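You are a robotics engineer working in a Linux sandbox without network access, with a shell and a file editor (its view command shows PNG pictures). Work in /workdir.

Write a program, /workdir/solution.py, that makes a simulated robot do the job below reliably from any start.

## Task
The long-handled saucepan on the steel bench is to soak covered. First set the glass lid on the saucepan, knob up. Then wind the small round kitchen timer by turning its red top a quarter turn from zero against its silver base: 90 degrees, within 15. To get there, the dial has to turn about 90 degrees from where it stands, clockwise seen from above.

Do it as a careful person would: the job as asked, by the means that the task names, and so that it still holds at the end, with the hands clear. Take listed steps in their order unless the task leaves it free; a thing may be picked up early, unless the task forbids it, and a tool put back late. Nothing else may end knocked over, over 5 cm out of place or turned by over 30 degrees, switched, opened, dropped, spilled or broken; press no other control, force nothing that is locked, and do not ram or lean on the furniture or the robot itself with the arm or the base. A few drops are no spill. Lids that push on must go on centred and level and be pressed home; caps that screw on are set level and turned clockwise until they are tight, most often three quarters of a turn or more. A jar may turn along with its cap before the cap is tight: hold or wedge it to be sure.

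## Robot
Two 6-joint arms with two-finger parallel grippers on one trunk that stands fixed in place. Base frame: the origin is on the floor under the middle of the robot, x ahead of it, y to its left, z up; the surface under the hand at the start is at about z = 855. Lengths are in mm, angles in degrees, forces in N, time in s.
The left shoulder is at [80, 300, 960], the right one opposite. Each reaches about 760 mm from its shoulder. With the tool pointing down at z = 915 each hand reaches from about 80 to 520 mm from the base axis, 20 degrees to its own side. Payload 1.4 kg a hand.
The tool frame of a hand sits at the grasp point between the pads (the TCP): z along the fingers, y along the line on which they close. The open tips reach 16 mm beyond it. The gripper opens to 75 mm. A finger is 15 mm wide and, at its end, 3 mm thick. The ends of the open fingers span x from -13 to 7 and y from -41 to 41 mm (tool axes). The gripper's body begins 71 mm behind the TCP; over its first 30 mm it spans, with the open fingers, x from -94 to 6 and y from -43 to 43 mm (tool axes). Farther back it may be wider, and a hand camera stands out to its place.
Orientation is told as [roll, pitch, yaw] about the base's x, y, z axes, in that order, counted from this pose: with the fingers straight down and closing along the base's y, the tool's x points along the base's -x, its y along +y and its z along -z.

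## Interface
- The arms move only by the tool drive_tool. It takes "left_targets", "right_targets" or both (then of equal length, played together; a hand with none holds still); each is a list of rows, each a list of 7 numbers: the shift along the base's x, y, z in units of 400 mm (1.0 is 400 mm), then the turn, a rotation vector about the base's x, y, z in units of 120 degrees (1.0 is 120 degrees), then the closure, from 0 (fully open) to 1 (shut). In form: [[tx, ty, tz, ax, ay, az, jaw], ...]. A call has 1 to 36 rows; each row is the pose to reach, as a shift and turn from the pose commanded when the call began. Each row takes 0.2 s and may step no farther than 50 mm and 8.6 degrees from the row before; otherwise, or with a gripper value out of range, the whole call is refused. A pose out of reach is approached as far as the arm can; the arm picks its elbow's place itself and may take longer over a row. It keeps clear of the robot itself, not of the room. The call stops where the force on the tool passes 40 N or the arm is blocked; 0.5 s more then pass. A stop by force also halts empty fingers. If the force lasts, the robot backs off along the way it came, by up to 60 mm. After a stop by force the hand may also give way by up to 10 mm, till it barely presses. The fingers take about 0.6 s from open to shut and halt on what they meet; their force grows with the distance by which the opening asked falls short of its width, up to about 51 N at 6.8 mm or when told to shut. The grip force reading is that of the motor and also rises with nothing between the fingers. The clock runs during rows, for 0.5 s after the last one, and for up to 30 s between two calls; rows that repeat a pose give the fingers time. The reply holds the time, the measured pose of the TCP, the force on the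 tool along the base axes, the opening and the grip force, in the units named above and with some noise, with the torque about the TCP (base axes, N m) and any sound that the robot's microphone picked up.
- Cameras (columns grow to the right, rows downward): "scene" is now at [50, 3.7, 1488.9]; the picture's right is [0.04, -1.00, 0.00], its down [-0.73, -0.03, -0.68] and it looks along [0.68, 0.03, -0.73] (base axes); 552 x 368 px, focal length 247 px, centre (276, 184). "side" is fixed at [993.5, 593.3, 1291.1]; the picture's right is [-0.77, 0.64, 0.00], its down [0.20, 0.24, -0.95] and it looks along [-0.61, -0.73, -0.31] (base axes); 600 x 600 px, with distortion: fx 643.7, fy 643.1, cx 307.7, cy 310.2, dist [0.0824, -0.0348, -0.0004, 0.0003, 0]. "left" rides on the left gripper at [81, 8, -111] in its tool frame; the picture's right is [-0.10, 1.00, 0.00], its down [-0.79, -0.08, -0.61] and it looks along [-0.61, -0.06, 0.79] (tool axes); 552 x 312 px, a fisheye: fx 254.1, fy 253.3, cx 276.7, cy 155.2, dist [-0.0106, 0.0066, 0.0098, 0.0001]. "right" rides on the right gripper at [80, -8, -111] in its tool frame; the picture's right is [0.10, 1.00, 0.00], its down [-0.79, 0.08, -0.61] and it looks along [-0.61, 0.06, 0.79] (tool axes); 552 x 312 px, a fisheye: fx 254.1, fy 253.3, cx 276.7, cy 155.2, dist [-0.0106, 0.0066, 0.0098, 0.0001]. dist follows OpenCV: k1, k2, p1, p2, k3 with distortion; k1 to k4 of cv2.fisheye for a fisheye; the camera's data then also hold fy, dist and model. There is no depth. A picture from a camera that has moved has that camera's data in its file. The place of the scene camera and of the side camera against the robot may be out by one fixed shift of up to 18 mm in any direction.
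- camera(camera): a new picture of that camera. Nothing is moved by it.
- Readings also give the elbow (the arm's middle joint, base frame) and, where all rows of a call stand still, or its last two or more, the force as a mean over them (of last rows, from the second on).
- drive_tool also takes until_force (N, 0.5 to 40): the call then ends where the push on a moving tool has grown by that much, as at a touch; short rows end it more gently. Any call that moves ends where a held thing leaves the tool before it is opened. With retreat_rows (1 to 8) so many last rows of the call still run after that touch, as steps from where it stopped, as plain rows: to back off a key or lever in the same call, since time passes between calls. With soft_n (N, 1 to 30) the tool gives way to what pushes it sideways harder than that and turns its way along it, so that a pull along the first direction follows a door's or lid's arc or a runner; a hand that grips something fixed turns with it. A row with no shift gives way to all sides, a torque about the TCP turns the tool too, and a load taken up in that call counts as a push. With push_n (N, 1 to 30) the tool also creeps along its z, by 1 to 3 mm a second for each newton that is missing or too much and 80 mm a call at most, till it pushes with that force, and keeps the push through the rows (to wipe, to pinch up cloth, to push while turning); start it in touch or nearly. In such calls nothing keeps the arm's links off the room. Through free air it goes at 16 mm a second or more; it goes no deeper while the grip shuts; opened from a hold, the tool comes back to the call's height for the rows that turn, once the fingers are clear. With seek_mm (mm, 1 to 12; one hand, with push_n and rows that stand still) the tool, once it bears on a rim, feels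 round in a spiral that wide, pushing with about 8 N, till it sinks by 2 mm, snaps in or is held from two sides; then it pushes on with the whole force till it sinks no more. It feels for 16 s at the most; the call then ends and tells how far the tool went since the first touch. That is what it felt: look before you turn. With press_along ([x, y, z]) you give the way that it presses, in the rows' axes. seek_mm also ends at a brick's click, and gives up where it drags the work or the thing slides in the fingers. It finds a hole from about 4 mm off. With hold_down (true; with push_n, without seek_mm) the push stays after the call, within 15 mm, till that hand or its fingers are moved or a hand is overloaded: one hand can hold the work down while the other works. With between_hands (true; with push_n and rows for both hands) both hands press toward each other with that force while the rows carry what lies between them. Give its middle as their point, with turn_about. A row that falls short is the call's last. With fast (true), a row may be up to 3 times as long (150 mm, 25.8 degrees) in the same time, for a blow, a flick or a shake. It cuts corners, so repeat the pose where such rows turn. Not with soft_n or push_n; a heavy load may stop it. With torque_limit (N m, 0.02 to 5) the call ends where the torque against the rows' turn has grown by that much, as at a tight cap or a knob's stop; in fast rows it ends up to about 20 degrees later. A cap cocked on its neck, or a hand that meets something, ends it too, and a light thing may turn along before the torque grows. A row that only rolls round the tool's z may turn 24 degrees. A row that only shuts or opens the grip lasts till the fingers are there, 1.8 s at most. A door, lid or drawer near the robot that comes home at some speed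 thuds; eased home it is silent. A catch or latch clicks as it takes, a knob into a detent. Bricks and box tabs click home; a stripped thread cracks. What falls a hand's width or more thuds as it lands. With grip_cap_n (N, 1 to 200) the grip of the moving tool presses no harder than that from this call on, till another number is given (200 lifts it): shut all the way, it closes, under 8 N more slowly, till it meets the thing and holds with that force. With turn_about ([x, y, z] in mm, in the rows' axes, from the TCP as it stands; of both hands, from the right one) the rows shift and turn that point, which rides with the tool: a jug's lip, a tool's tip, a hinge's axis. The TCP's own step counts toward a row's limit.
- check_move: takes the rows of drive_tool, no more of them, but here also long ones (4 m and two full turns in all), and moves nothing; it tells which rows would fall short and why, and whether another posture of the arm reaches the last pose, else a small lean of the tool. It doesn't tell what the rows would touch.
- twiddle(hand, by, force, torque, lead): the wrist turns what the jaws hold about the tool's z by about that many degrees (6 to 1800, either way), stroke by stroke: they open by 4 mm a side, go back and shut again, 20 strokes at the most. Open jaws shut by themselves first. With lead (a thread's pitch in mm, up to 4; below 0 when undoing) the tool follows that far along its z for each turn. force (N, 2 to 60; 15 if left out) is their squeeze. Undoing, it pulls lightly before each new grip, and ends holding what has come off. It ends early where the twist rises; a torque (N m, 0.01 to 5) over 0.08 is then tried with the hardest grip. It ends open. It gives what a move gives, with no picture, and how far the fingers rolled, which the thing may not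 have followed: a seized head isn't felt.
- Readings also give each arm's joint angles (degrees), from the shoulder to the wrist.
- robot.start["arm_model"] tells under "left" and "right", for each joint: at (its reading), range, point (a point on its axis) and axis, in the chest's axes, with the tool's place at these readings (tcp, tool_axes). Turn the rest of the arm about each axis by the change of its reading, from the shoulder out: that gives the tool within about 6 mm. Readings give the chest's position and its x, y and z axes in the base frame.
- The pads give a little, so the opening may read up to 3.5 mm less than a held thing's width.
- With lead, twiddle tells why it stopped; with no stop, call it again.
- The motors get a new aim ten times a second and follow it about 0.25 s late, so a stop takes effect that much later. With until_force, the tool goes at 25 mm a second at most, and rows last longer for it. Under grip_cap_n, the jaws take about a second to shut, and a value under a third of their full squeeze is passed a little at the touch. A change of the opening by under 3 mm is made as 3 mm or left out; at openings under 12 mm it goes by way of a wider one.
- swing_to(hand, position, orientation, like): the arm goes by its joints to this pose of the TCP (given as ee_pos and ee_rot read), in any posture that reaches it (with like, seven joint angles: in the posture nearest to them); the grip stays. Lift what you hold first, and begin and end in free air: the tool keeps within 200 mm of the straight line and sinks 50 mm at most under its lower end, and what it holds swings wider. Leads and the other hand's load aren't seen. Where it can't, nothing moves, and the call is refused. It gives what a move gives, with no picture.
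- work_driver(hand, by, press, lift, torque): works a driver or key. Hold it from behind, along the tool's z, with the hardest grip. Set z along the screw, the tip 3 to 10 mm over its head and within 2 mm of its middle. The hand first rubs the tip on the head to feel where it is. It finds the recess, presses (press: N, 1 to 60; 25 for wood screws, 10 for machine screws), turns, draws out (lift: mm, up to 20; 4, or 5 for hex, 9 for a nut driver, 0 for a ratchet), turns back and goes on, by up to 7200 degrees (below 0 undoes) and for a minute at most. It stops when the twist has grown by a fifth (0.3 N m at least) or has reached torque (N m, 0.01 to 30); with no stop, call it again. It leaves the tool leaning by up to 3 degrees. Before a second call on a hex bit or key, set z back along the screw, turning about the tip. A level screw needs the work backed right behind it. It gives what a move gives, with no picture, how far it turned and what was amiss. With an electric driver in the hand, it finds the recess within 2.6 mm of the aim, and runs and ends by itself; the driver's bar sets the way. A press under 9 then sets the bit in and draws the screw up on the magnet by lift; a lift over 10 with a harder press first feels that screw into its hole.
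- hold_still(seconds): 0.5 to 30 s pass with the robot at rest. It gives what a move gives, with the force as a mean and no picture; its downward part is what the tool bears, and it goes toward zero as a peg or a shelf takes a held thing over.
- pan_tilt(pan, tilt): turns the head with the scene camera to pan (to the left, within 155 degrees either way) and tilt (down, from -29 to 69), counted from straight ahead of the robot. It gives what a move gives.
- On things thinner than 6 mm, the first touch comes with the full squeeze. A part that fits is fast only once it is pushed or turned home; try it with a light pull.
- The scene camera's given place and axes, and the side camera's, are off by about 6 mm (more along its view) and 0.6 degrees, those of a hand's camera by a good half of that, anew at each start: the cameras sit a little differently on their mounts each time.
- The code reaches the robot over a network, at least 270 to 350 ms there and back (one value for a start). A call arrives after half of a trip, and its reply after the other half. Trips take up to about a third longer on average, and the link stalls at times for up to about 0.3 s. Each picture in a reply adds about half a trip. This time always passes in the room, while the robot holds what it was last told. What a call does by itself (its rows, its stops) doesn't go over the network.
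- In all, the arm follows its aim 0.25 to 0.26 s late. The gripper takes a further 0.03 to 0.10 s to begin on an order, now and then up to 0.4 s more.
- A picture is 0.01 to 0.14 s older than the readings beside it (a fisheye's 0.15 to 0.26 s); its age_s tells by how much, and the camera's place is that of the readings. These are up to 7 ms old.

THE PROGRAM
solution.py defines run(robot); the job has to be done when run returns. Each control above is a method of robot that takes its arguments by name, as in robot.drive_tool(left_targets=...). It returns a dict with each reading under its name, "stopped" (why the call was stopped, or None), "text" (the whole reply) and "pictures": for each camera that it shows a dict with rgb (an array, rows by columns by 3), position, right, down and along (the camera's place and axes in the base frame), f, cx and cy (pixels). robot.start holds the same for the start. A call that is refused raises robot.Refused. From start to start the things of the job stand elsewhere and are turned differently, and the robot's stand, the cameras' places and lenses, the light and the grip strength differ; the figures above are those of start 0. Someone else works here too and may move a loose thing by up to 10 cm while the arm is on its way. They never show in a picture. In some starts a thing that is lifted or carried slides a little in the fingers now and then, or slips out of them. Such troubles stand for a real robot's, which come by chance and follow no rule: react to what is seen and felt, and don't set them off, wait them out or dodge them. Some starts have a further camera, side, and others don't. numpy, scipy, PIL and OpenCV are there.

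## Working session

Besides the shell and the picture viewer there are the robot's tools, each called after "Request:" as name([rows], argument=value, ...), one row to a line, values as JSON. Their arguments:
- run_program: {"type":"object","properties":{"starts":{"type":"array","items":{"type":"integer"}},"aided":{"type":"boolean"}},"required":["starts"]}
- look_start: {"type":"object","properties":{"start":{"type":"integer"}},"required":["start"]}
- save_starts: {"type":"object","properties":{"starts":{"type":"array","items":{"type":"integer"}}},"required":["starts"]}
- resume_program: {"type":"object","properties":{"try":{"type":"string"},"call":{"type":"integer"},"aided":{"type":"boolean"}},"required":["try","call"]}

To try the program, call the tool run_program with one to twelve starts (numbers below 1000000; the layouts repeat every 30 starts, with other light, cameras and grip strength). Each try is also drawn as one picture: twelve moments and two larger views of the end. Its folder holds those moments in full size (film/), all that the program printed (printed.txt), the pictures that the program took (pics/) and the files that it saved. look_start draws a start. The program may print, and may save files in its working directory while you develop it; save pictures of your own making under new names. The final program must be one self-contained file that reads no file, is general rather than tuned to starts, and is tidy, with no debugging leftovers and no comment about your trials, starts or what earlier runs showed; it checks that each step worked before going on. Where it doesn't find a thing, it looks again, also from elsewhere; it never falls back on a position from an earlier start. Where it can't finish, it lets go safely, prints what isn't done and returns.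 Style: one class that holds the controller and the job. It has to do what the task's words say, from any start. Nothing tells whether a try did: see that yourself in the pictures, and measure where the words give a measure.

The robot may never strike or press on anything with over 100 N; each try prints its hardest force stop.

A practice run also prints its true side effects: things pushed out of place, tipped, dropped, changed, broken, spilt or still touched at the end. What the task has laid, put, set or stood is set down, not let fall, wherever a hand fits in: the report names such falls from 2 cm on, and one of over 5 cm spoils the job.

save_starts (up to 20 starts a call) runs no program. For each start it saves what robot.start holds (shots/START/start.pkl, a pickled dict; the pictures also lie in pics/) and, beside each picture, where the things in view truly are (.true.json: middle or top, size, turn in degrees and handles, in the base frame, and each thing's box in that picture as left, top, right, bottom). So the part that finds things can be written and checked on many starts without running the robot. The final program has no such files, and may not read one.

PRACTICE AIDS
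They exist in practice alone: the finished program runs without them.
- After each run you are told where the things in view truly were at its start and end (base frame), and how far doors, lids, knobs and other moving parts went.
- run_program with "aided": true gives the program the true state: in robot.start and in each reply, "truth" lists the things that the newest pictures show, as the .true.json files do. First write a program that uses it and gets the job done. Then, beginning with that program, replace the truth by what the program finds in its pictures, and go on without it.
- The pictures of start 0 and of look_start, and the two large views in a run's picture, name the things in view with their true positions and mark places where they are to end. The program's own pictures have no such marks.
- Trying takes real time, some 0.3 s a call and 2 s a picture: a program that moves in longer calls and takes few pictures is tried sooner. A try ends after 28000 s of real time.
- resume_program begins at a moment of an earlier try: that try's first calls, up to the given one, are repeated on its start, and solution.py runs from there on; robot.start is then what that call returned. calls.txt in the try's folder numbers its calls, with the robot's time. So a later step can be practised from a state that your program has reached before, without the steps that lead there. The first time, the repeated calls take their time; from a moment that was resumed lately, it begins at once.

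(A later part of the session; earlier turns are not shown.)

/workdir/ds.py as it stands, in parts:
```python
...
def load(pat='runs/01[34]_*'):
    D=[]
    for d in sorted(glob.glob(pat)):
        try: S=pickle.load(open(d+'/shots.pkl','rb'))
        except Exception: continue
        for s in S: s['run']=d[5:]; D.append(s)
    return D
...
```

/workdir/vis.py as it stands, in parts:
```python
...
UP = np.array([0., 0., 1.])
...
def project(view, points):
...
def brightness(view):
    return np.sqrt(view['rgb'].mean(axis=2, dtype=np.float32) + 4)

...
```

View /workdir/v/a.png

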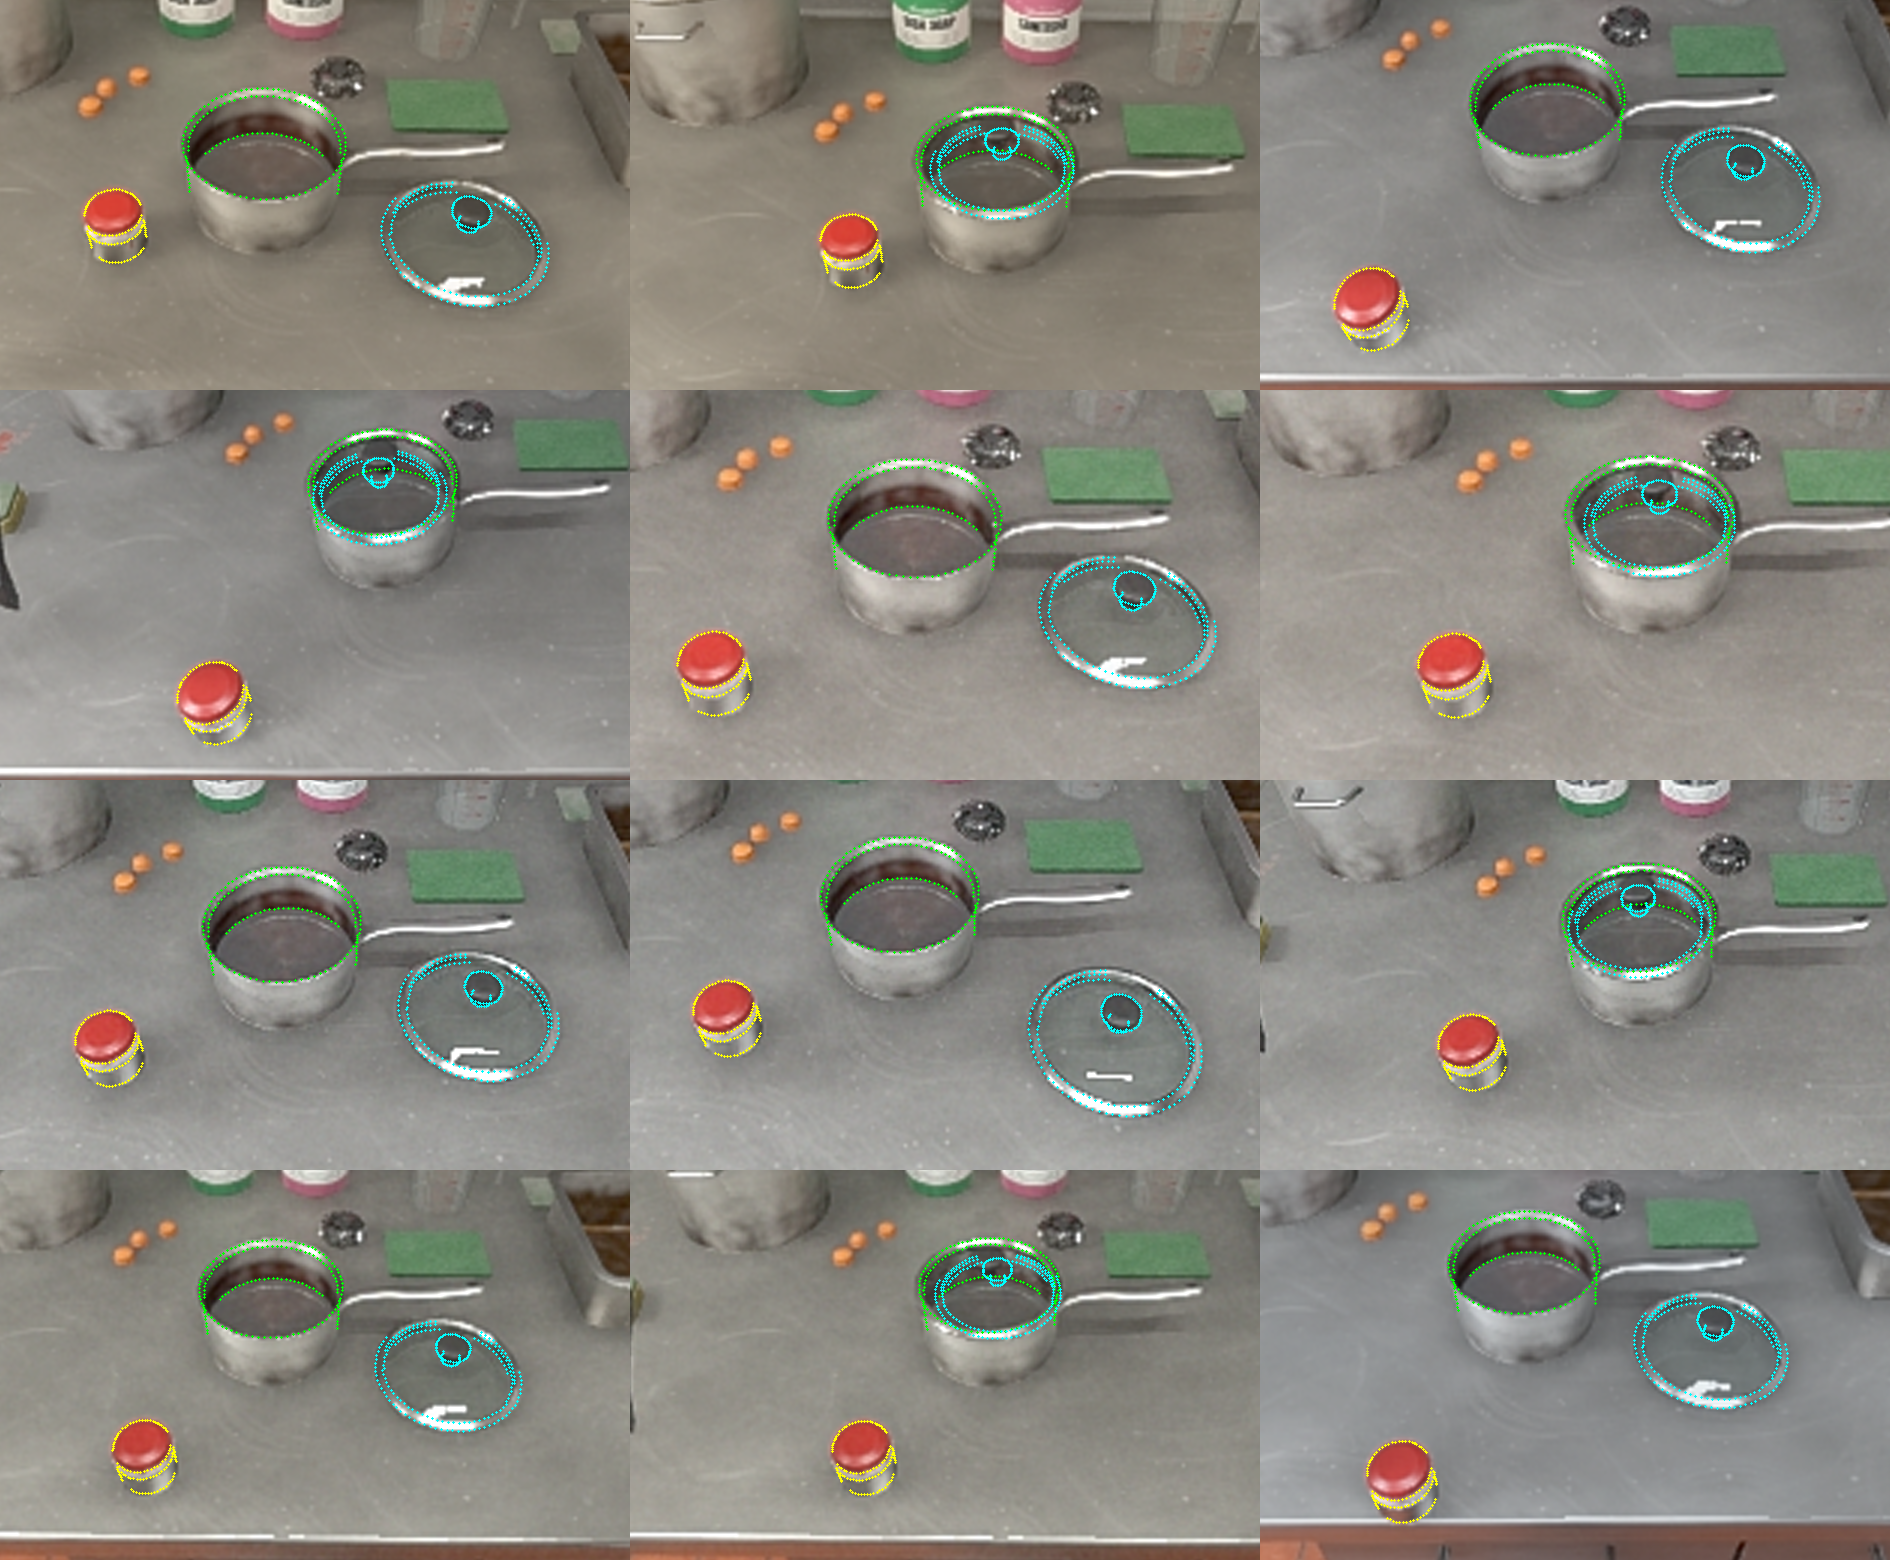

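```bash
cd /workdir; cat runs/01[34]*/debug.txt | grep -v '#' | sed 's/.*tim \[[^]]*\] [0-9]* [-0-9.]* //' | sort | uniq -c | sort -rn | head -8; grep -h -E "# lay|LAID|SETBACK" runs/014_start{9,11,12,14,26}/debug.txt; grep -A16 -m1 "# down" runs/014_start14/debug.txt | grep "#"; grep -h "# down" runs/014_start9/debug.txt runs/014_start6/debug.txt
```

```text
   1153 
      2 stopped in row 4 (right hand): the held thing left the tool; the commanded pose is now the measured one
      1 stopped in row 5 (left hand): the held thing left the tool; the commanded pose is now the measured one
      1 stopped in row 3 (right hand): the held thing left the tool; the commanded pose is now the measured one
   # lay right flat 61.5 pitch 7.0 short 5
   # LAID 0 True
   # lay right flat 62.0 pitch 8.0 short 32.3
   # LAID 0 False
   # lay left flat 66.6 pitch -4.0 short 5
   # LAID 1 True
   # lay right flat 62.9 pitch 3.0 short 5
   # LAID 0 True
   # lay right flat 61.0 pitch 8.0 short 10.1
   # SETBACK the right hand lost its hold
   # SETBACK the right hand lost its hold
   # SETBACK the right hand lost its hold
   # lay right flat 62.6 pitch 5.0 short 5
   # LAID 0 False
   # lay left flat 58.5 pitch -4.0 short 5
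   # LAID 1 True
   # down 4.9 [-0.6 -0.9 -1. ] 15.3 7.1
   # down 10.6 [-0.7 -1.  -1.3] 15.0 7.8
   # down 13.3 [ 0.4 -0.6 -4.6] 11.7 8.3
   # down 15.9 [ 1.1 -0.1 -8. ] 8.3 8.7
   # down 20.7 [ 1.8  0.4 -9.2] 7.1 9.5
   # down 25.7 [  2.4   0.8 -10.2] 6.1 10.2
   # down 31.0 [  2.6   1.2 -10.9] 5.4 11.0
   # SETBACK the right hand lost its hold
   # down 4.0 [  2.    2.  -24.6] 9.7 7.1
   # down 9.9 [  1.8   2.  -24.7] 9.6 7.7
   # down 16.0 [  1.3   1.9 -24.6] 9.7 8.3
   # down 19.4 [  2.8   2.9 -27.2] 7.1 9.2
   # down 24.6 [  2.9   3.2 -28. ] 6.3 9.9
   # down 29.3 [  3.9   3.1 -29.3] 5.0 10.4
   # down 33.2 [  5.1   3.8 -31.4] 2.9 11.1
   # down 37.2 [  5.7   4.7 -33.4] 0.9 11.8
   # down 41.5 [  6.8   5.4 -35.1] -0.8 12.5
   # down 4.6 [  1.1   1.  -25. ] 12.1 -5.1
   # down 9.8 [  1.2   1.  -25.8] 11.3 -5.1
   # down 15.4 [  2.4   1.8 -26.2] 10.9 -4.7
   # down 22.8 [  5.3   3.3 -24.8] 12.3 -3.8
   # down 26.1 [  8.1   4.8 -27.5] 9.6 -3.2
   # down 31.7 [  8.1   5.  -27.9] 9.2 -3.2
   # down 36.7 [  9.1   5.7 -28.9] 8.2 -2.9
   # down 41.0 [ 14.3   8.4 -30.6] 6.5 -1.7
```

```bash
cd /workdir; cat > s2.py <<'E'
from refine import *
R=pickle.load(open('v/scenefits.pkl','rb'))
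def handle(view,pan):
    image=cv2.GaussianBlur(brightness(view),(0,0),.7)
    yaw=np.radians(np.arange(0,360,2));d=np.c_[np.cos(yaw),np.sin(yaw),0*yaw][:,None]
    P=pan+d*np.arange(120,240,8)[:,None]-6*UP
    def at(o):return cv2.remap(image,project(view,P+o*np.cross(UP,d)).astype(np.float32),None,cv2.INTER_LINEAR)
    ridge=np.median(np.max([at(o) for o in(-4,0,4)],0)-np.maximum(at(20),at(-20)),axis=1)
    k=np.argmax(ridge);far=np.abs((np.arange(180)-k+90)%180-90)>8
    return 2*k,ridge[k],ridge[far].max()
print([tuple(np.round(handle(s['pic'],p[0]),1).tolist()) for s,p,l,l2,t in R])
E
python3 s2.py
```

```text
[(266.0, 4.2, 0.4), (262.0, 4.2, 0.6), (266.0, 4.8, 0.1), (264.0, 4.6, 0.1), (266.0, 4.0, 0.2), (264.0, 3.6, 0.1), (268.0, 3.7, 0.1), (268.0, 3.6, 0.1), (264.0, 4.0, 0.1), (266.0, 4.4, 0.1), (264.0, 4.4, 0.1), (268.0, 4.0, 0.1), (268.0, 4.0, 0.1), (264.0, 4.2, 0.1), (266.0, 3.4, 0.1), (262.0, 3.6, 0.1), (268.0, 3.6, 0.1), (264.0, 3.6, 0.1), (266.0, 3.9, 0.1), (268.0, 4.2, 0.1), (266.0, 4.1, 0.1), (268.0, 4.0, 0.1), (266.0, 4.5, 0.2), (262.0, 4.3, 0.1), (264.0, 4.4, 0.1), (268.0, 2.9, 0.1), (264.0, 3.2, 0.1), (266.0, 3.4, 0.1), (266.0, 2.9, 0.2), (268.0, 4.7, 0.1), (266.0, 4.4, 0.1), (268.0, 4.3, 0.4), (264.0, 4.3, 0.2), (268.0, 4.0, 0.3), (266.0, 4.2, 0.2), (268.0, 3.6, 0.1), (264.0, 3.8, 0.1), (266.0, 4.1, 0.1), (268.0, 4.2, 0.1), (268.0, 4.3, 0.1), (268.0, 3.4, 0.1), (268.0, 3.6, 0.1), (266.0, 4.0, 0.3), (268.0, 4.1, 0.2), (266.0, 3.6, 0.1), (268.0, 3.2, 0.1), (264.0, 4.2, 0.1)]
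```

```bash
cd /workdir; ls; cat job.py
```

```text
aid.py
ds.py
ex1.py
ex2.py
ex3.py
exbase.py
exp.py
f1.py
f2.py
f3.py
g1.py
g2.py
geo.py
h1.py
h2.py
h3.py
h4.py
hough.py
hv.py
ident.py
job.py
kin.py
l1.py
l2.py
mont.py
p1.py
p2.py
pics
refine.py
runs
s1.py
s2.py
shapes.py
shots
solution.py
start0
t1.py
t2.py
t3.py
tab.py
v
vis.py
"""Cover the saucepan with its glass lid, then wind the kitchen timer a quarter turn."""
import numpy as np
from scipy.spatial.transform import Rotation

UP = np.array([0., 0., 1.])
OTHER = {'left': 'right', 'right': 'left'}
SIDE = {'left': 1, 'right': -1}
PAN_RIM = 93
KNOB = 41
SEAT = 5


def unit(v):
    return v / np.linalg.norm(v)


def turn(axis, degrees):
    return Rotation.from_rotvec(np.radians(degrees) * np.asarray(axis, float)).as_matrix()


def rotvec(matrix):
    return Rotation.from_matrix(matrix).as_rotvec(degrees=True)


def between(a, b):
    axis = np.cross(a, b)
    return turn(axis / (np.linalg.norm(axis) + 1e-9), np.degrees(np.arctan2(np.linalg.norm(axis), a @ b)))


def angle(a, b):
    return np.degrees(np.arccos(np.clip(a @ b, -1, 1)))


def level(v):
    return np.array([v[0], v[1], 0.])


def tool(heading, lean, roll=0):
    yaw = np.degrees(np.arctan2(heading[1], heading[0]))
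    return turn(UP, yaw) @ turn([0, 1, 0], -lean) @ np.diag([-1., 1., -1.]) @ turn(UP, roll)


class Setback(Exception):
    pass


class Job:
    def __init__(self, robot):
        self.robot = robot
        self.state = dict(robot.start)
        self.jaw = {'left': 0., 'right': 0.}
        self.bench = 855.

    def call(self, name, **args):
        reply = getattr(self.robot, name)(**args)
        self.state.update(reply)
        return reply

    def note(self, *a):
        pass

    def position(self, hand):
        return np.array(self.state[hand + '_ee_pos'], float)

    def axes(self, hand):
        return Rotation.from_euler('xyz', self.state[hand + '_ee_rot'], degrees=True).as_matrix() @ np.diag([-1., 1., -1.])

    def lean(self, hand):
        return angle(self.axes(hand)[:, 2], -UP)

    def width(self, hand):
        return self.state[hand + '_width']

    def pivot(self, hand):
        return np.array([60., 300. * SIDE[hand], 960.])

    def heading(self, hand, point):
        return unit(level(point - self.pivot(hand)))

    def distance(self, hand, point):
        return np.linalg.norm(level(point - self.pivot(hand)))

    def reach(self, lean, z):
        s, c = np.sin(np.radians(lean)), np.cos(np.radians(lean))
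        return 20 + np.sqrt(max(510 ** 2 - (z + 240 * c + 43 * s - 960) ** 2, 0)) + 240 * s - 43 * c

    def lean_for(self, hand, point, least, most, spare=10):
        need = self.distance(hand, point) + spare
        return next((a for a in np.arange(least, most) if self.reach(a, point[2]) >= need), most)

    def move(self, hand, shift=(0, 0, 0), spin=(0, 0, 0), pace=30, **options):
        shift, spin = np.array(shift, float), np.array(spin, float)
        n = int(np.clip(np.ceil(max(np.linalg.norm(shift) / pace, np.linalg.norm(spin) / 7)), 1, 35))
        rows = [[*(shift * k / 400), *(spin * k / 120), self.jaw[hand]] for k in np.minimum(np.arange(1, n + 2) / n, 1)]
        held = self.jaw[hand] == 1 and self.width(hand) > 25
        reply = self.call('drive_tool', **{hand + '_targets': rows}, **options)
        if held and self.width(hand) < 25:
            raise Setback('the %s hand lost its hold' % hand)
        return reply

    def go(self, hand, position, axes=None, within=None, **options):
        for _ in range(1 if within is None else 4):
            spin = np.zeros(3) if axes is None else rotvec(axes @ self.axes(hand).T)
            self.move(hand, position - self.position(hand), spin, **options)
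            if within is None or np.linalg.norm(position - self.position(hand)) < within:
                break

    def grip(self, hand, force):
        self.jaw[hand] = 1.
        self.move(hand, grip_cap_n=force)
        return self.width(hand)

    def release(self, hand):
        self.jaw[hand] = 0.
        self.move(hand)

    def park(self, hand):
        here = self.position(hand)
        if here[2] < self.bench + 130:
            back = level(self.axes(hand)[:, 2]) * 50
            self.go(hand, level(here) - back + UP * (self.bench + 150))
        spot = np.array([350., 380. * SIDE[hand], self.bench + 190])
        self.go(hand, spot, tool(self.heading(hand, spot), 25))

    def pick_lid(self, hand, lid, lean):
        knob = lid[0] + KNOB * lid[1]
        out = self.heading(hand, knob)
        view = knob - 95 * out + 55 * UP
        self.go(hand, view, tool(out, self.lean_for(hand, view, 42, 70)))
        lid = self.see_lid(hand, lid, 'far')
        knob = lid[0] + KNOB * lid[1]
        out = self.heading(hand, knob)
        axes = tool(out, lean)
        self.go(hand, knob - 45 * out + 18 * UP, axes, within=6)
        lid = self.see_lid(hand, lid, 'mid')
        self.go(hand, lid[0] + KNOB * lid[1], axes, within=4, pace=15)
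        lid = self.see_lid(hand, lid, 'near')
        self.go(hand, lid[0] + KNOB * lid[1], axes, within=2.5, pace=15)
        if not 35 < self.grip(hand, 200) < 45:
            raise Setback('the knob is not between the fingers')
        self.see_lid(hand, lid, 'held')
        return self.axes(hand).T @ lid[1]

    def raise_load(self, hand, rise):
        start, axes = self.position(hand), self.axes(hand)
        self.move(hand, 35 * UP + 6 * self.heading(hand, start), -3 * axes[:, 1], pace=15)
        for _ in range(5):
            if self.position(hand)[2] - start[2] > rise:
                break
            self.move(hand, 12 * UP + level(start - self.position(hand)) / 2, rotvec(axes @ self.axes(hand).T) / 2)

    def watch_pan(self, hand, pan):
        out = self.heading(hand, pan)
        view = pan - 160 * out + 130 * UP
        self.go(hand, view, tool(out, self.lean_for(hand, view, 40, 60)), within=10)
        return self.see_pan(hand, (pan, UP))

    def lay_lid(self, hand, held, pan, seen):
        eye = OTHER[hand]
        out = self.heading(hand, pan)
        flat = between(self.axes(hand) @ held, UP) @ self.axes(hand)
        flat = turn(UP, np.degrees(np.arctan2(np.cross(flat[:, 2], out)[2], flat[:, 2] @ out))) @ flat
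        flat_lean = angle(flat[:, 2], -UP)
        hover = pan + (SEAT + KNOB + 45) * UP
        lean = self.lean_for(hand, pan + (SEAT + KNOB + 30) * UP, flat_lean - 4, flat_lean + 8, spare=0)
        pitch = lean - flat_lean
        short = max(5, self.distance(hand, pan) - self.reach(lean, pan[2] + SEAT + KNOB + 30))
        across = np.cross(UP, out)
        axes = turn(across, -pitch) @ flat
        self.note('lay', hand, 'flat', flat_lean, 'pitch', pitch, 'short', short)
        self.go(hand, hover - (short + 10) * out, axes)
        for look in range(5):
            seen = self.see_pan(eye, seen, 'hover')
            lid = self.see_held_lid(eye, hand, held)
            upright = between(seen[1], UP)
            offset, normal = upright @ (lid[0] - seen[0]), upright @ lid[1]
            miss = level(-short * out - offset)
            fix = between(normal, turn(across, -pitch) @ UP)
            swing = fix @ (KNOB * normal) - KNOB * normal
            spot = self.position(hand) + miss + swing
            axes = fix @ self.axes(hand)
            seat = spot[2] - offset[2] + SEAT
            self.note('hover', offset, normal, miss, rotvec(fix))
            if look and np.linalg.norm(miss) < 3 and np.linalg.norm(rotvec(fix)) < 2.5:
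                break
            self.go(hand, level(spot) + UP * (seat + 36 - 2 * look), axes)
        lag = 0
        for _ in range(22):
            before = self.position(hand)
            if before[2] > seat + 14 + 1.5 * max(pitch, 0):
                self.move(hand, 0.7 * level(spot - before) - 6 * UP, 0.5 * rotvec(axes @ self.axes(hand).T), pace=4)
                continue
            push = out * 2.5 * (lag > 3 and pitch < 0)
            self.move(hand, push - 6 * UP, pace=4)
            lag += 6 + self.position(hand)[2] - before[2]
            self.note('down', lag, self.position(hand) - spot, self.position(hand)[2] - seat, self.lean(hand) - flat_lean)
            if lag > 38:
                break
        self.release(hand)
        self.move(hand, 45 * UP - 90 * out)
        lid = self.see_resting_lid(eye, seen)
        return lid, angle(lid[1], seen[1]) < 1.6

    def cover_pan(self):
        found = self.survey()
        pan, lid = found['pan'], (found['lid'], UP)
        hand = 'right'
        seen = self.watch_pan('left', pan)
        held = self.pick_lid(hand, lid, 61)
        self.raise_load(hand, 10)
        here = self.position(hand)
        self.move(hand, [min(pan[0] - 125 - here[0], 0), 0, 5])
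        self.go(hand, level(self.position(hand)) + UP * (pan[2] + 100))
        for attempt in range(5):
            seen = self.see_pan(OTHER[hand], seen, 'before')
            lid, seated = self.lay_lid(hand, held, pan, seen)
            self.note('LAID', attempt, seated)
            if seated:
                break
            if self.distance(hand, pan) > 690 and self.distance(OTHER[hand], pan) < self.distance(hand, pan):
                seen = self.watch_pan(hand, pan)
                hand = OTHER[hand]
            lean = self.lean_for(hand, pan + (SEAT + KNOB + 40) * UP, 54, 76) + 4
            lean -= np.degrees(np.arcsin(lid[1] @ self.heading(hand, pan)))
            held = self.pick_lid(hand, lid, max(lean, self.lean_for(hand, lid[0] + KNOB * UP, 45, 76)))
            self.raise_load(hand, 35)
        self.park('right')
        self.park('left')

    def pick_timer(self, timer):
        out = self.heading('left', timer)
        lean = self.lean_for('left', timer + 15 * UP, 25, 50)
        axes = tool(out, lean)
        self.go('left', timer + 70 * UP - 55 * out, axes)
        timer = self.see_timer(timer, 'far')
        self.go('left', timer + 32 * UP - 12 * out, axes, within=4)
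        timer = self.see_timer(timer, 'mid')
        self.go('left', timer + 9 * UP, axes, within=3, pace=10)
        timer = self.see_timer(timer, 'near')
        self.go('left', timer, axes, within=2, pace=10)
        if not 57 < self.grip('left', 40) < 65:
            raise Setback('the dial is not between the fingers')
        self.see_timer(timer, 'held')

    def wind_timer(self):
        found = self.survey()
        pan = found['pan']
        self.pick_timer(found['timer'])
        home, axes = self.position('left'), self.axes('left')
        out = self.heading('left', home)
        self.move('left', 70 * UP - 25 * out)
        station = np.array([pan[0] - 195, 80, self.bench + 145])
        top = turn(UP, -8) @ [0, 1, 0]
        upright = tool([1, 0], self.lean('left')) @ axes.T
        self.go('left', station + 15 * UP, turn(UP, -8) @ turn([1, 0, 0], -90) @ tool([1, 0], 0) @ tool(out, 0).T @ axes)
        self.go('left', station)
        self.see_timer(home, 'station')
        top = self.axes('left') @ axes.T @ UP
        foot = self.position('left') - 56 * top
        facing = between(level(top) / np.linalg.norm(level(top)), top) @ tool(top, 90, -46)
        self.go('right', foot - 110 * top, facing)
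        for gap, within in ((45, 4), (22, 2.5), (-9, 2.5)):
            foot, top = self.see_foot(foot, top, gap)
            facing = between(self.axes('right')[:, 2], top) @ self.axes('right')
            self.go('right', foot - gap * top, facing, within=within, pace=15)
        self.see_foot(foot, top, 'in')
        if not 57 < self.grip('right', 40) < 65:
            raise Setback('the base is not between the fingers')
        self.see_timer(home, 'before')
        first = self.axes('left').T @ self.axes('right')
        wound = 0
        for _ in range(4):
            self.move('right', spin=(93 - wound) * self.axes('right')[:, 2])
            wound = rotvec(first.T @ self.axes('left').T @ self.axes('right'))[2]
            self.note('wound', wound)
            if abs(wound - 93) < 2.5:
                break
        self.see_timer(home, 'after')
        self.release('right')
        self.move('right', -110 * top)
        self.go('left', home + 60 * UP - 20 * out, axes)
        self.go('left', home + 18 * UP, axes)
        self.see_timer(home, 'over')
        lag = 0
        for _ in range(12):
            before = self.position('left')
            self.move('left', level(home - before) / 2 * (lag < 3) - 5 * UP, pace=3)
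            lag += 5 + self.position('left')[2] - before[2]
            if lag > 3.5 and before[2] < home[2] + 10:
                break
        self.release('left')
        self.move('left', 70 * UP - 50 * out)
        self.see_timer(home, 'end')

    def run(self):
        self.park('left')
        self.park('right')
        self.call('pan_tilt', pan=0, tilt=45)
        for step in (self.cover_pan, self.wind_timer):
            for attempt in range(3):
                try:
                    step()
                    break
                except Setback as trouble:
                    print(trouble)
                    self.note('SETBACK', trouble)
                    for hand in OTHER:
                        self.release(hand)
                    for hand in OTHER:
                        self.park(hand)
```

```bash
cd /workdir; cat vis.py; echo ------; cat shapes.py; echo ------; cat aid.py; echo -----; cat s1.py; echo -----; cat s2.py; echo ----; cat ds.py
```

```text
import cv2
import numpy as np
from scipy.spatial.transform import Rotation
UP = np.array([0., 0., 1.])
def unit(v):
    return v / (np.linalg.norm(v, axis=-1, keepdims=True) + 1e-12)

def project(view, points):
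    q = (points - view['position']) @ np.array([view['right'], view['down'], view['along']]).T
    radius = np.hypot(q[..., 0], q[..., 1]) + 1e-9
    if view.get('model') == 'fisheye':
        bearing = np.arctan2(radius, q[..., 2])
        scale = bearing * np.polyval([*view['dist'][::-1], 1], bearing ** 2) / radius
    else:
        scale = 1 / np.maximum(q[..., 2], 1)
    return q[..., :2] * scale[..., None] * [view['f'], view.get('fy', view['f'])] + [view['cx'], view['cy']]

def brightness(view):
    return np.sqrt(view['rgb'].mean(axis=2, dtype=np.float32) + 4)

def edges(image, floor=2.0):
    image = cv2.GaussianBlur(cv2.resize(image, None, fx=2, fy=2, interpolation=cv2.INTER_CUBIC), (0, 0), 1.5)
    gy, gx = np.gradient(image)
    size = np.hypot(gx, gy) + 1e-9
    c, s = gx / size, gy / size
    v, u = np.indices(size.shape, dtype=np.float32)
    crest = (size >= cv2.remap(size, u + c, v + s, cv2.INTER_LINEAR)) & (size > cv2.remap(size, u - c, v - s, cv2.INTER_LINEAR))
    weight = crest * size ** 2 / (size ** 2 + (floor * np.median(size)) ** 2)
    return weight[..., None] * np.dstack([c, s, c * c - s * s, 2 * c * s])

def soften(field, blur):
    return cv2.GaussianBlur(field, (0, 0), 2 * blur) * (5 * blur)

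def support(view, field, points, sides, polarity):
    pixels = project(view, points)
    c, s = np.moveaxis(unit(project(view, points + sides) - pixels), -1, 0)
    found = cv2.remap(field, (2 * pixels + 0.5).astype(np.float32), None, cv2.INTER_LINEAR)
    along = found[..., 2] * (c * c - s * s) + found[..., 3] * 2 * c * s
    signed = found[..., 0] * c + found[..., 1] * s
    return along * (1 - abs(polarity)) + signed * polarity

def trace(shape, eye):
    """Edge points of a round thing, with its axis along z and the eye at (x, 0, z)."""
    pieces = []
    for part, polarity, weight in shape:
        if np.ndim(part) == 1:
            r, z, first, last = part
            spans = [((r, z, np.radians(first)), (r, z, np.radians(last)))]
        else:
            spans, corner = [], None
            for (r, z), (r1, z1) in zip(part, part[1:]):
                grazing = (r - (r - r1) * (eye[2] - z) / max(z1 - z, 1e-3)) / eye[0]
                bearing = np.arccos(np.clip(grazing, -1, 1))
                if corner is not None and bearing > corner:
                    spans.append(((r, z, corner), (r, z, bearing)))
                if abs(grazing) < 1:
                    spans.append(((r, z, bearing), (r1, z1, bearing)))
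                corner = bearing
        for a, b in spans:
            length = np.hypot(np.hypot(b[0] - a[0], b[1] - a[1]), a[0] * (b[2] - a[2]))
            r, z, bearing = np.linspace(a, b, 2 + int(length / (2 + a[0] / 18))).T
            line = np.c_[r * np.cos(bearing), r * np.sin(bearing), z]
            points = (line[1:] + line[:-1]) / 2
            sides = unit(np.cross(np.diff(line, axis=0), eye - points))
            pieces.append(np.c_[points, sides, np.full(len(points), polarity), np.full(len(points), weight * length / len(points))])
    half = np.vstack(pieces)
    both = np.vstack([half, half * [1, -1, 1, 1, -1, 1, 1, 1]])
    return both[:, :3], both[:, 3:6], both[:, 6], both[:, 7] / both[:, 7].sum()

def frame(view, centre, axis):
    y = unit(np.cross(axis, view['position'] - centre))
    return np.stack(np.broadcast_arrays(np.cross(y, axis), y, axis), axis=-2)

def search(rate, field, spread, blurs, count=3000):
    rng = np.random.default_rng(0)
    trials = rng.normal(size=(count, len(spread)))
    for blur in blurs:
        soft = soften(field, blur)
        for _ in range(3):
            scores = np.hstack([rate(soft, batch * spread) for batch in np.array_split(trials, 1 + len(trials) // 2000)])
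            scores -= 0.004 * (trials ** 2).sum(axis=1)
            best = trials[np.argsort(-scores)[:40]]
            a, b, c = best[rng.integers(len(best), size=(3, 500))]
            step = rng.choice([0, 0.6], size=(len(a), 1), p=[0.3, 0.7])
            trials = np.vstack([best, a + step * (b - c) + 0.4 * blur * rng.normal(size=a.shape) / np.maximum(spread, 4)])
    return best[0] * spread, scores.max()

BLURS = (4, 2.5, 1.5, 1, 0.8)
def fit(view, field, shape, centre, axis, spread, tilt, blurs=BLURS, count=3000):
    axes = frame(view, centre, axis)
    points, sides, polarity, weight = trace(shape, axes @ (view['position'] - centre))
    def tip(poses):
        return Rotation.from_rotvec(poses[..., 3:] @ axes[:2], degrees=True).apply(axis)
    def rate(soft, poses):
        frames = frame(view, centre + poses[:, :3], tip(poses))
        return support(view, soft, points @ frames + (centre + poses[:, None, :3]), sides @ frames, polarity) @ weight
    pose, score = search(rate, field, np.r_[np.ones(3) * spread, tilt, tilt], blurs, count)
    return centre + pose[:3], tip(pose), score

def show(view, items, S=3, box=None, gamma=.75):
    im = cv2.resize(np.ascontiguousarray((255*(view['rgb'][..., ::-1]/255.)**gamma).astype('uint8')), None, fx=S, fy=S, interpolation=cv2.INTER_CUBIC)
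    cols = [(0, 255, 0), (255, 255, 0), (0, 255, 255), (255, 0, 255)]; U=[]
    for k, (shape, c, a) in enumerate(items):
        ax = frame(view, c, a); P = trace(shape, ax @ (view['position'] - c))[0] @ ax + c
        uv = project(view, P); U.append(uv)
        for u in (uv + .5) * S - .5:
            if np.all(np.abs(u) < 1e4): cv2.circle(im, (int(round(u[0])), int(round(u[1]))), 1, cols[k % 4], -1)
    if box:
        U=np.vstack(U); m=((U.min(0)+U.max(0))/2*S); w,h=int(box[0]*S),int(box[1]*S)
        x=int(np.clip(m[0]-w/2,0,im.shape[1]-w)); y=int(np.clip(m[1]-h/2,0,im.shape[0]-h)); im=im[y:y+h,x:x+w]
    if view.get('model') == 'fisheye': im = im[::-1, ::-1]
    return im.copy()

FINGER = np.array([(-37, 37.5, -30), (-9.5, 37.5, 12), (6.5, 37.5, 16), (6.5, 40.4, 16), (6.5, 45, -10), (6.5, 51, -25)])
def mount_error(view, tcp, axes):
    line = np.array([np.interp(np.arange(0, 5.01, 0.125), range(6), column) for column in FINGER.T]).T
    points, sides = [], []
    for mirror in (1, -1):
        edge = tcp + line * [1, mirror, 1] @ axes.T
        points.append((edge[1:] + edge[:-1]) / 2)
        sides.append(mirror * unit(np.cross(view['position'] - edge[1:], np.diff(edge, axis=0))))
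    points, sides = np.vstack(points), np.vstack(sides)
    def rate(soft, shifts):
        return support(view, soft, points + shifts[:, None] @ axes.T, sides, 0.5).mean(axis=1)
    return search(rate, edges(brightness(view)), np.full(3, 4.), (3, 2, 2, 1.5, 1, 1, 0.8, 0.8), 800)

def paleness(view):
    root = np.sqrt(view['rgb'].astype(np.float32) + 4)
    return root[..., 1] - 0.6 * root[..., 0]
------
PAN=[((87.7,0,0,35),.3,1),((87.7,-.5,35,135),.5,1),((88.4,0,135,180),-.5,1),((82.5,-6.4,80,180),.6,1),((81.3,-63,120,180),-.7,1),([(84.7,-72),(84.7,-15)],-.4,.7)]
KN=[(11,19.3),(9.5,29),(19.7,36.5),(19.7,43),(14,45.5),(0,46.5)]
RING=[((81,1.3,0,70),.3,1),((80.7,1.7,90,160),0,.5),((78.7,-2.3,70,160),.7,.8),((89.3,-1.8,45,110),.1,1),((87.7,-5.3,0,55),-.4,.7),((78,-11.5,110,165),-.6,.6),((11,19.3,0,80),.6,2)]
LID=RING+[(KN,.6,2.5)]
HELD=RING+[(KN[:2],.6,2.5)]
TIMER=[([(31,-8),(29.5,-1.5),(27.5,2.7),(22.3,5.5),(0,7)],.8,1),((30,-8,0,75),.8,1.3),((30.7,-21,0,70),-.6,1),((29.3,-53.5,0,60),0,.4),([(30.5,-52),(31,-22)],0,.4)]
FOOT=[((28,0,0,180),.3,1),([(31,-50),(31,-4)],-.4,1),((31,-49,0,70),-.7,1),((30,-35,0,55),-.3,.5)]
------


import pickle
np.set_printoptions(precision=1, suppress=True, linewidth=200)
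class Aided(Job):
    def __init__(s, robot):
        s.truth = {}; s.shots = []; s.f = open('debug.txt', 'w'); s.n = 0; s.prev = {}
        s.take(robot.start); super().__init__(robot)
    def take(s, o):
        for t in o.get('truth') or []: s.truth[t['name']] = t
    def note(s, *a):
        print('   #', *[np.round(x, 1) if isinstance(x, float) else (x.round(2) if isinstance(x, np.ndarray) else x) for x in a], file=s.f, flush=True)
    def call(s, name, **k):
        o = super().call(name, **k); s.take(o); s.n += 1
        if name == 'drive_tool':
            h = 'left' if 'left_targets' in k else 'right'; r = np.array(k[h + '_targets'][-1])
            T = s.truth; l, t, p = T['saucepan lid'], T['kitchen timer'], T['saucepan']
            print(s.n, s.state['t'], h, r[:3] * 400, r[3:6] * 120, r[6], '->', s.position(h), s.state[h + '_ee_rot'], s.width(h), 'F', s.state[h + '_wrist_force'],
                  '| lid', l['centre'], l['tilt'], 'pan', s.tpan()[0][:2], 'tim', t['centre'], t['tilt'], T['dial']['now'], o['stopped'] or '', file=s.f, flush=True)
        return o
    def shot(s, cam, tag):
        o = s.call('camera', camera=cam)
        s.shots.append(dict(tag=tag, cam=cam, n=s.n, pic=o['pictures'][cam], truth=dict(s.truth), state={k: v for k, v in s.state.items() if k not in ('pictures', 'truth')}))
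    def tpan(s):
        p = s.truth['saucepan']; a = np.radians(p['yaw'])
        return np.r_[np.array(p['centre'][:2]) - 83 * np.array([np.cos(a), np.sin(a)]), 948], UP
    def tlid(s):
        l = s.truth['saucepan lid']; k = np.array(l['handles'][0]); d = level(k - l['centre'])
        n = UP if not d.any() else turn(unit(np.cross(UP, d)), l['tilt']) @ UP
        return k - KNOB * n, n
    def ttimer(s):
        c = np.array(s.truth['kitchen timer']['centre']); d = np.array(s.truth['dial']['centre']); a = unit(d - c)
        return c, a
    def survey(s):
        s.shot('scene', 'survey'); c, a = s.ttimer()
        return dict(pan=s.tpan()[0], lid=s.tlid()[0], timer=c + 39 * UP)
    def see_lid(s, hand, lid, tag): s.shot(hand, 'lid_' + tag); return s.tlid()
    def see_pan(s, hand, pan, tag='first'): s.shot(hand, 'pan_' + tag); return s.tpan()
    def see_held_lid(s, eye, hand, held):
        c, n = s.tlid(); m = s.axes(hand) @ held
        return c + KNOB * (n - m), m
    def see_resting_lid(s, eye, seen): s.shot(eye, 'rest'); s.shot('scene', 'rest_scene'); return s.tlid()
    def see_timer(s, timer, tag): s.shot('left', 'timer_' + tag); c, a = s.ttimer(); return c + 39 * UP
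    def see_foot(s, foot, top, tag): s.shot('right', 'foot_%s' % tag); c, a = s.ttimer(); return c - 17 * top, top

def run(robot):
    j = Aided(robot)
    try: j.run()
    finally: pickle.dump(j.shots, open('shots.pkl', 'wb'))
-----
from refine import *
from shapes import *
import json,time
D=[s for s in pickle.load(open('v/D.pkl','rb')) if s['tag']=='survey']
for st in range(0,30,3):
    S=pickle.load(open(f'shots/{st}/start.pkl','rb'));T=json.load(open(f'shots/{st}/pics/000_scene.true.json'))
    T=T if isinstance(T,list) else T['things']
    D.append(dict(run='s%d'%st,pic=S['pictures']['scene'],truth={t['name']:t for t in T}))
L=[];R=[]
for s in D:
    v=s['pic'];t0=time.time();e=edges(brightness(v));B=(2.5,1.5,1,.8)
    p=fit(v,e,PAN,np.array([580,0,948.]),UP,[130,200,6],.3,B,12000)
    l=fit(v,e,LID,np.array([560,-100,866.]),UP,[130,200,6],.3,B,12000)
    l2=fit(v,e,LID,p[0]+5*UP,UP,[12,12,3],3,B,2000)
    t=fit(v,edges(paleness(v)),TIMER,np.array([480,100,911.]),UP,[130,200,6],.3,B,12000)
    print(s['run'],'pan',p[0]-tpan(s),'%.2f'%p[2],'lid',l[0]-tlid(s)[0],'%.2f'%l[2],'on pan' if tlid(s)[0][2]>900 else '      ','%.2f'%l2[2],'tim',t[0]-ttimer(s)[0]-39*UP,'%.2f'%t[2],'%.1fs'%(time.time()-t0))
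    R.append((s,p,l,l2,t))
    L.append(show(v,[(PAN,*p[:2]),(LID,*l[:2]),(TIMER,*t[:2])],S=3,box=(210,130)))
mont(L[:12],3,'v/a.png');pickle.dump(R,open('v/scenefits.pkl','wb'))
-----
from refine import *
R=pickle.load(open('v/scenefits.pkl','rb'))
def handle(view,pan):
    image=cv2.GaussianBlur(brightness(view),(0,0),.7)
    yaw=np.radians(np.arange(0,360,2));d=np.c_[np.cos(yaw),np.sin(yaw),0*yaw][:,None]
    P=pan+d*np.arange(120,240,8)[:,None]-6*UP
    def at(o):return cv2.remap(image,project(view,P+o*np.cross(UP,d)).astype(np.float32),None,cv2.INTER_LINEAR)
    ridge=np.median(np.max([at(o) for o in(-4,0,4)],0)-np.maximum(at(20),at(-20)),axis=1)
    k=np.argmax(ridge);far=np.abs((np.arange(180)-k+90)%180-90)>8
    return 2*k,ridge[k],ridge[far].max()
print([tuple(np.round(handle(s['pic'],p[0]),1).tolist()) for s,p,l,l2,t in R])
----
import pickle,glob,numpy as np,cv2
from scipy.spatial.transform import Rotation
from mont import mont
UP=np.array([0,0,1.])
def load(pat='runs/01[34]_*'):
    D=[]
    for d in sorted(glob.glob(pat)):
        try: S=pickle.load(open(d+'/shots.pkl','rb'))
        except Exception: continue
        for s in S: s['run']=d[5:]; D.append(s)
    return D
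def im(s,label=True):
    i=s['pic']['rgb'][...,::-1].copy()
    if s['cam']!='scene': i=i[::-1,::-1].copy()
    if label: cv2.putText(i,'%s %s %d'%(s['run'],s['tag'],s['n']),(5,12),0,.4,(0,255,0),1)
    return i
def unit(v): return v/np.linalg.norm(v)
def level(v): return np.array([v[0],v[1],0.])
def turn(a,d): return Rotation.from_rotvec(np.radians(d)*np.asarray(a,float)).as_matrix()
def tpan(s):
    p=s['truth']['saucepan'];a=np.radians(p['yaw'])
    return np.r_[np.array(p['centre'][:2])-83*np.array([np.cos(a),np.sin(a)]),948]
def tlid(s):
    l=s['truth']['saucepan lid'];k=np.array(l['handles'][0]);d=level(k-l['centre'])
    n=UP if not d.any() else turn(unit(np.cross(UP,d)),l['tilt'])@UP
    return k-41*n,n
def ttimer(s):
    c=np.array(s['truth']['kitchen timer']['centre']);d=np.array(s['truth']['dial']['centre']);return c,unit(d-c)
def pose(s,h):
    return np.array(s['state'][h+'_ee_pos']),Rotation.from_euler('xyz',s['state'][h+'_ee_rot'],degrees=True).as_matrix()@np.diag([-1.,1,-1])
```

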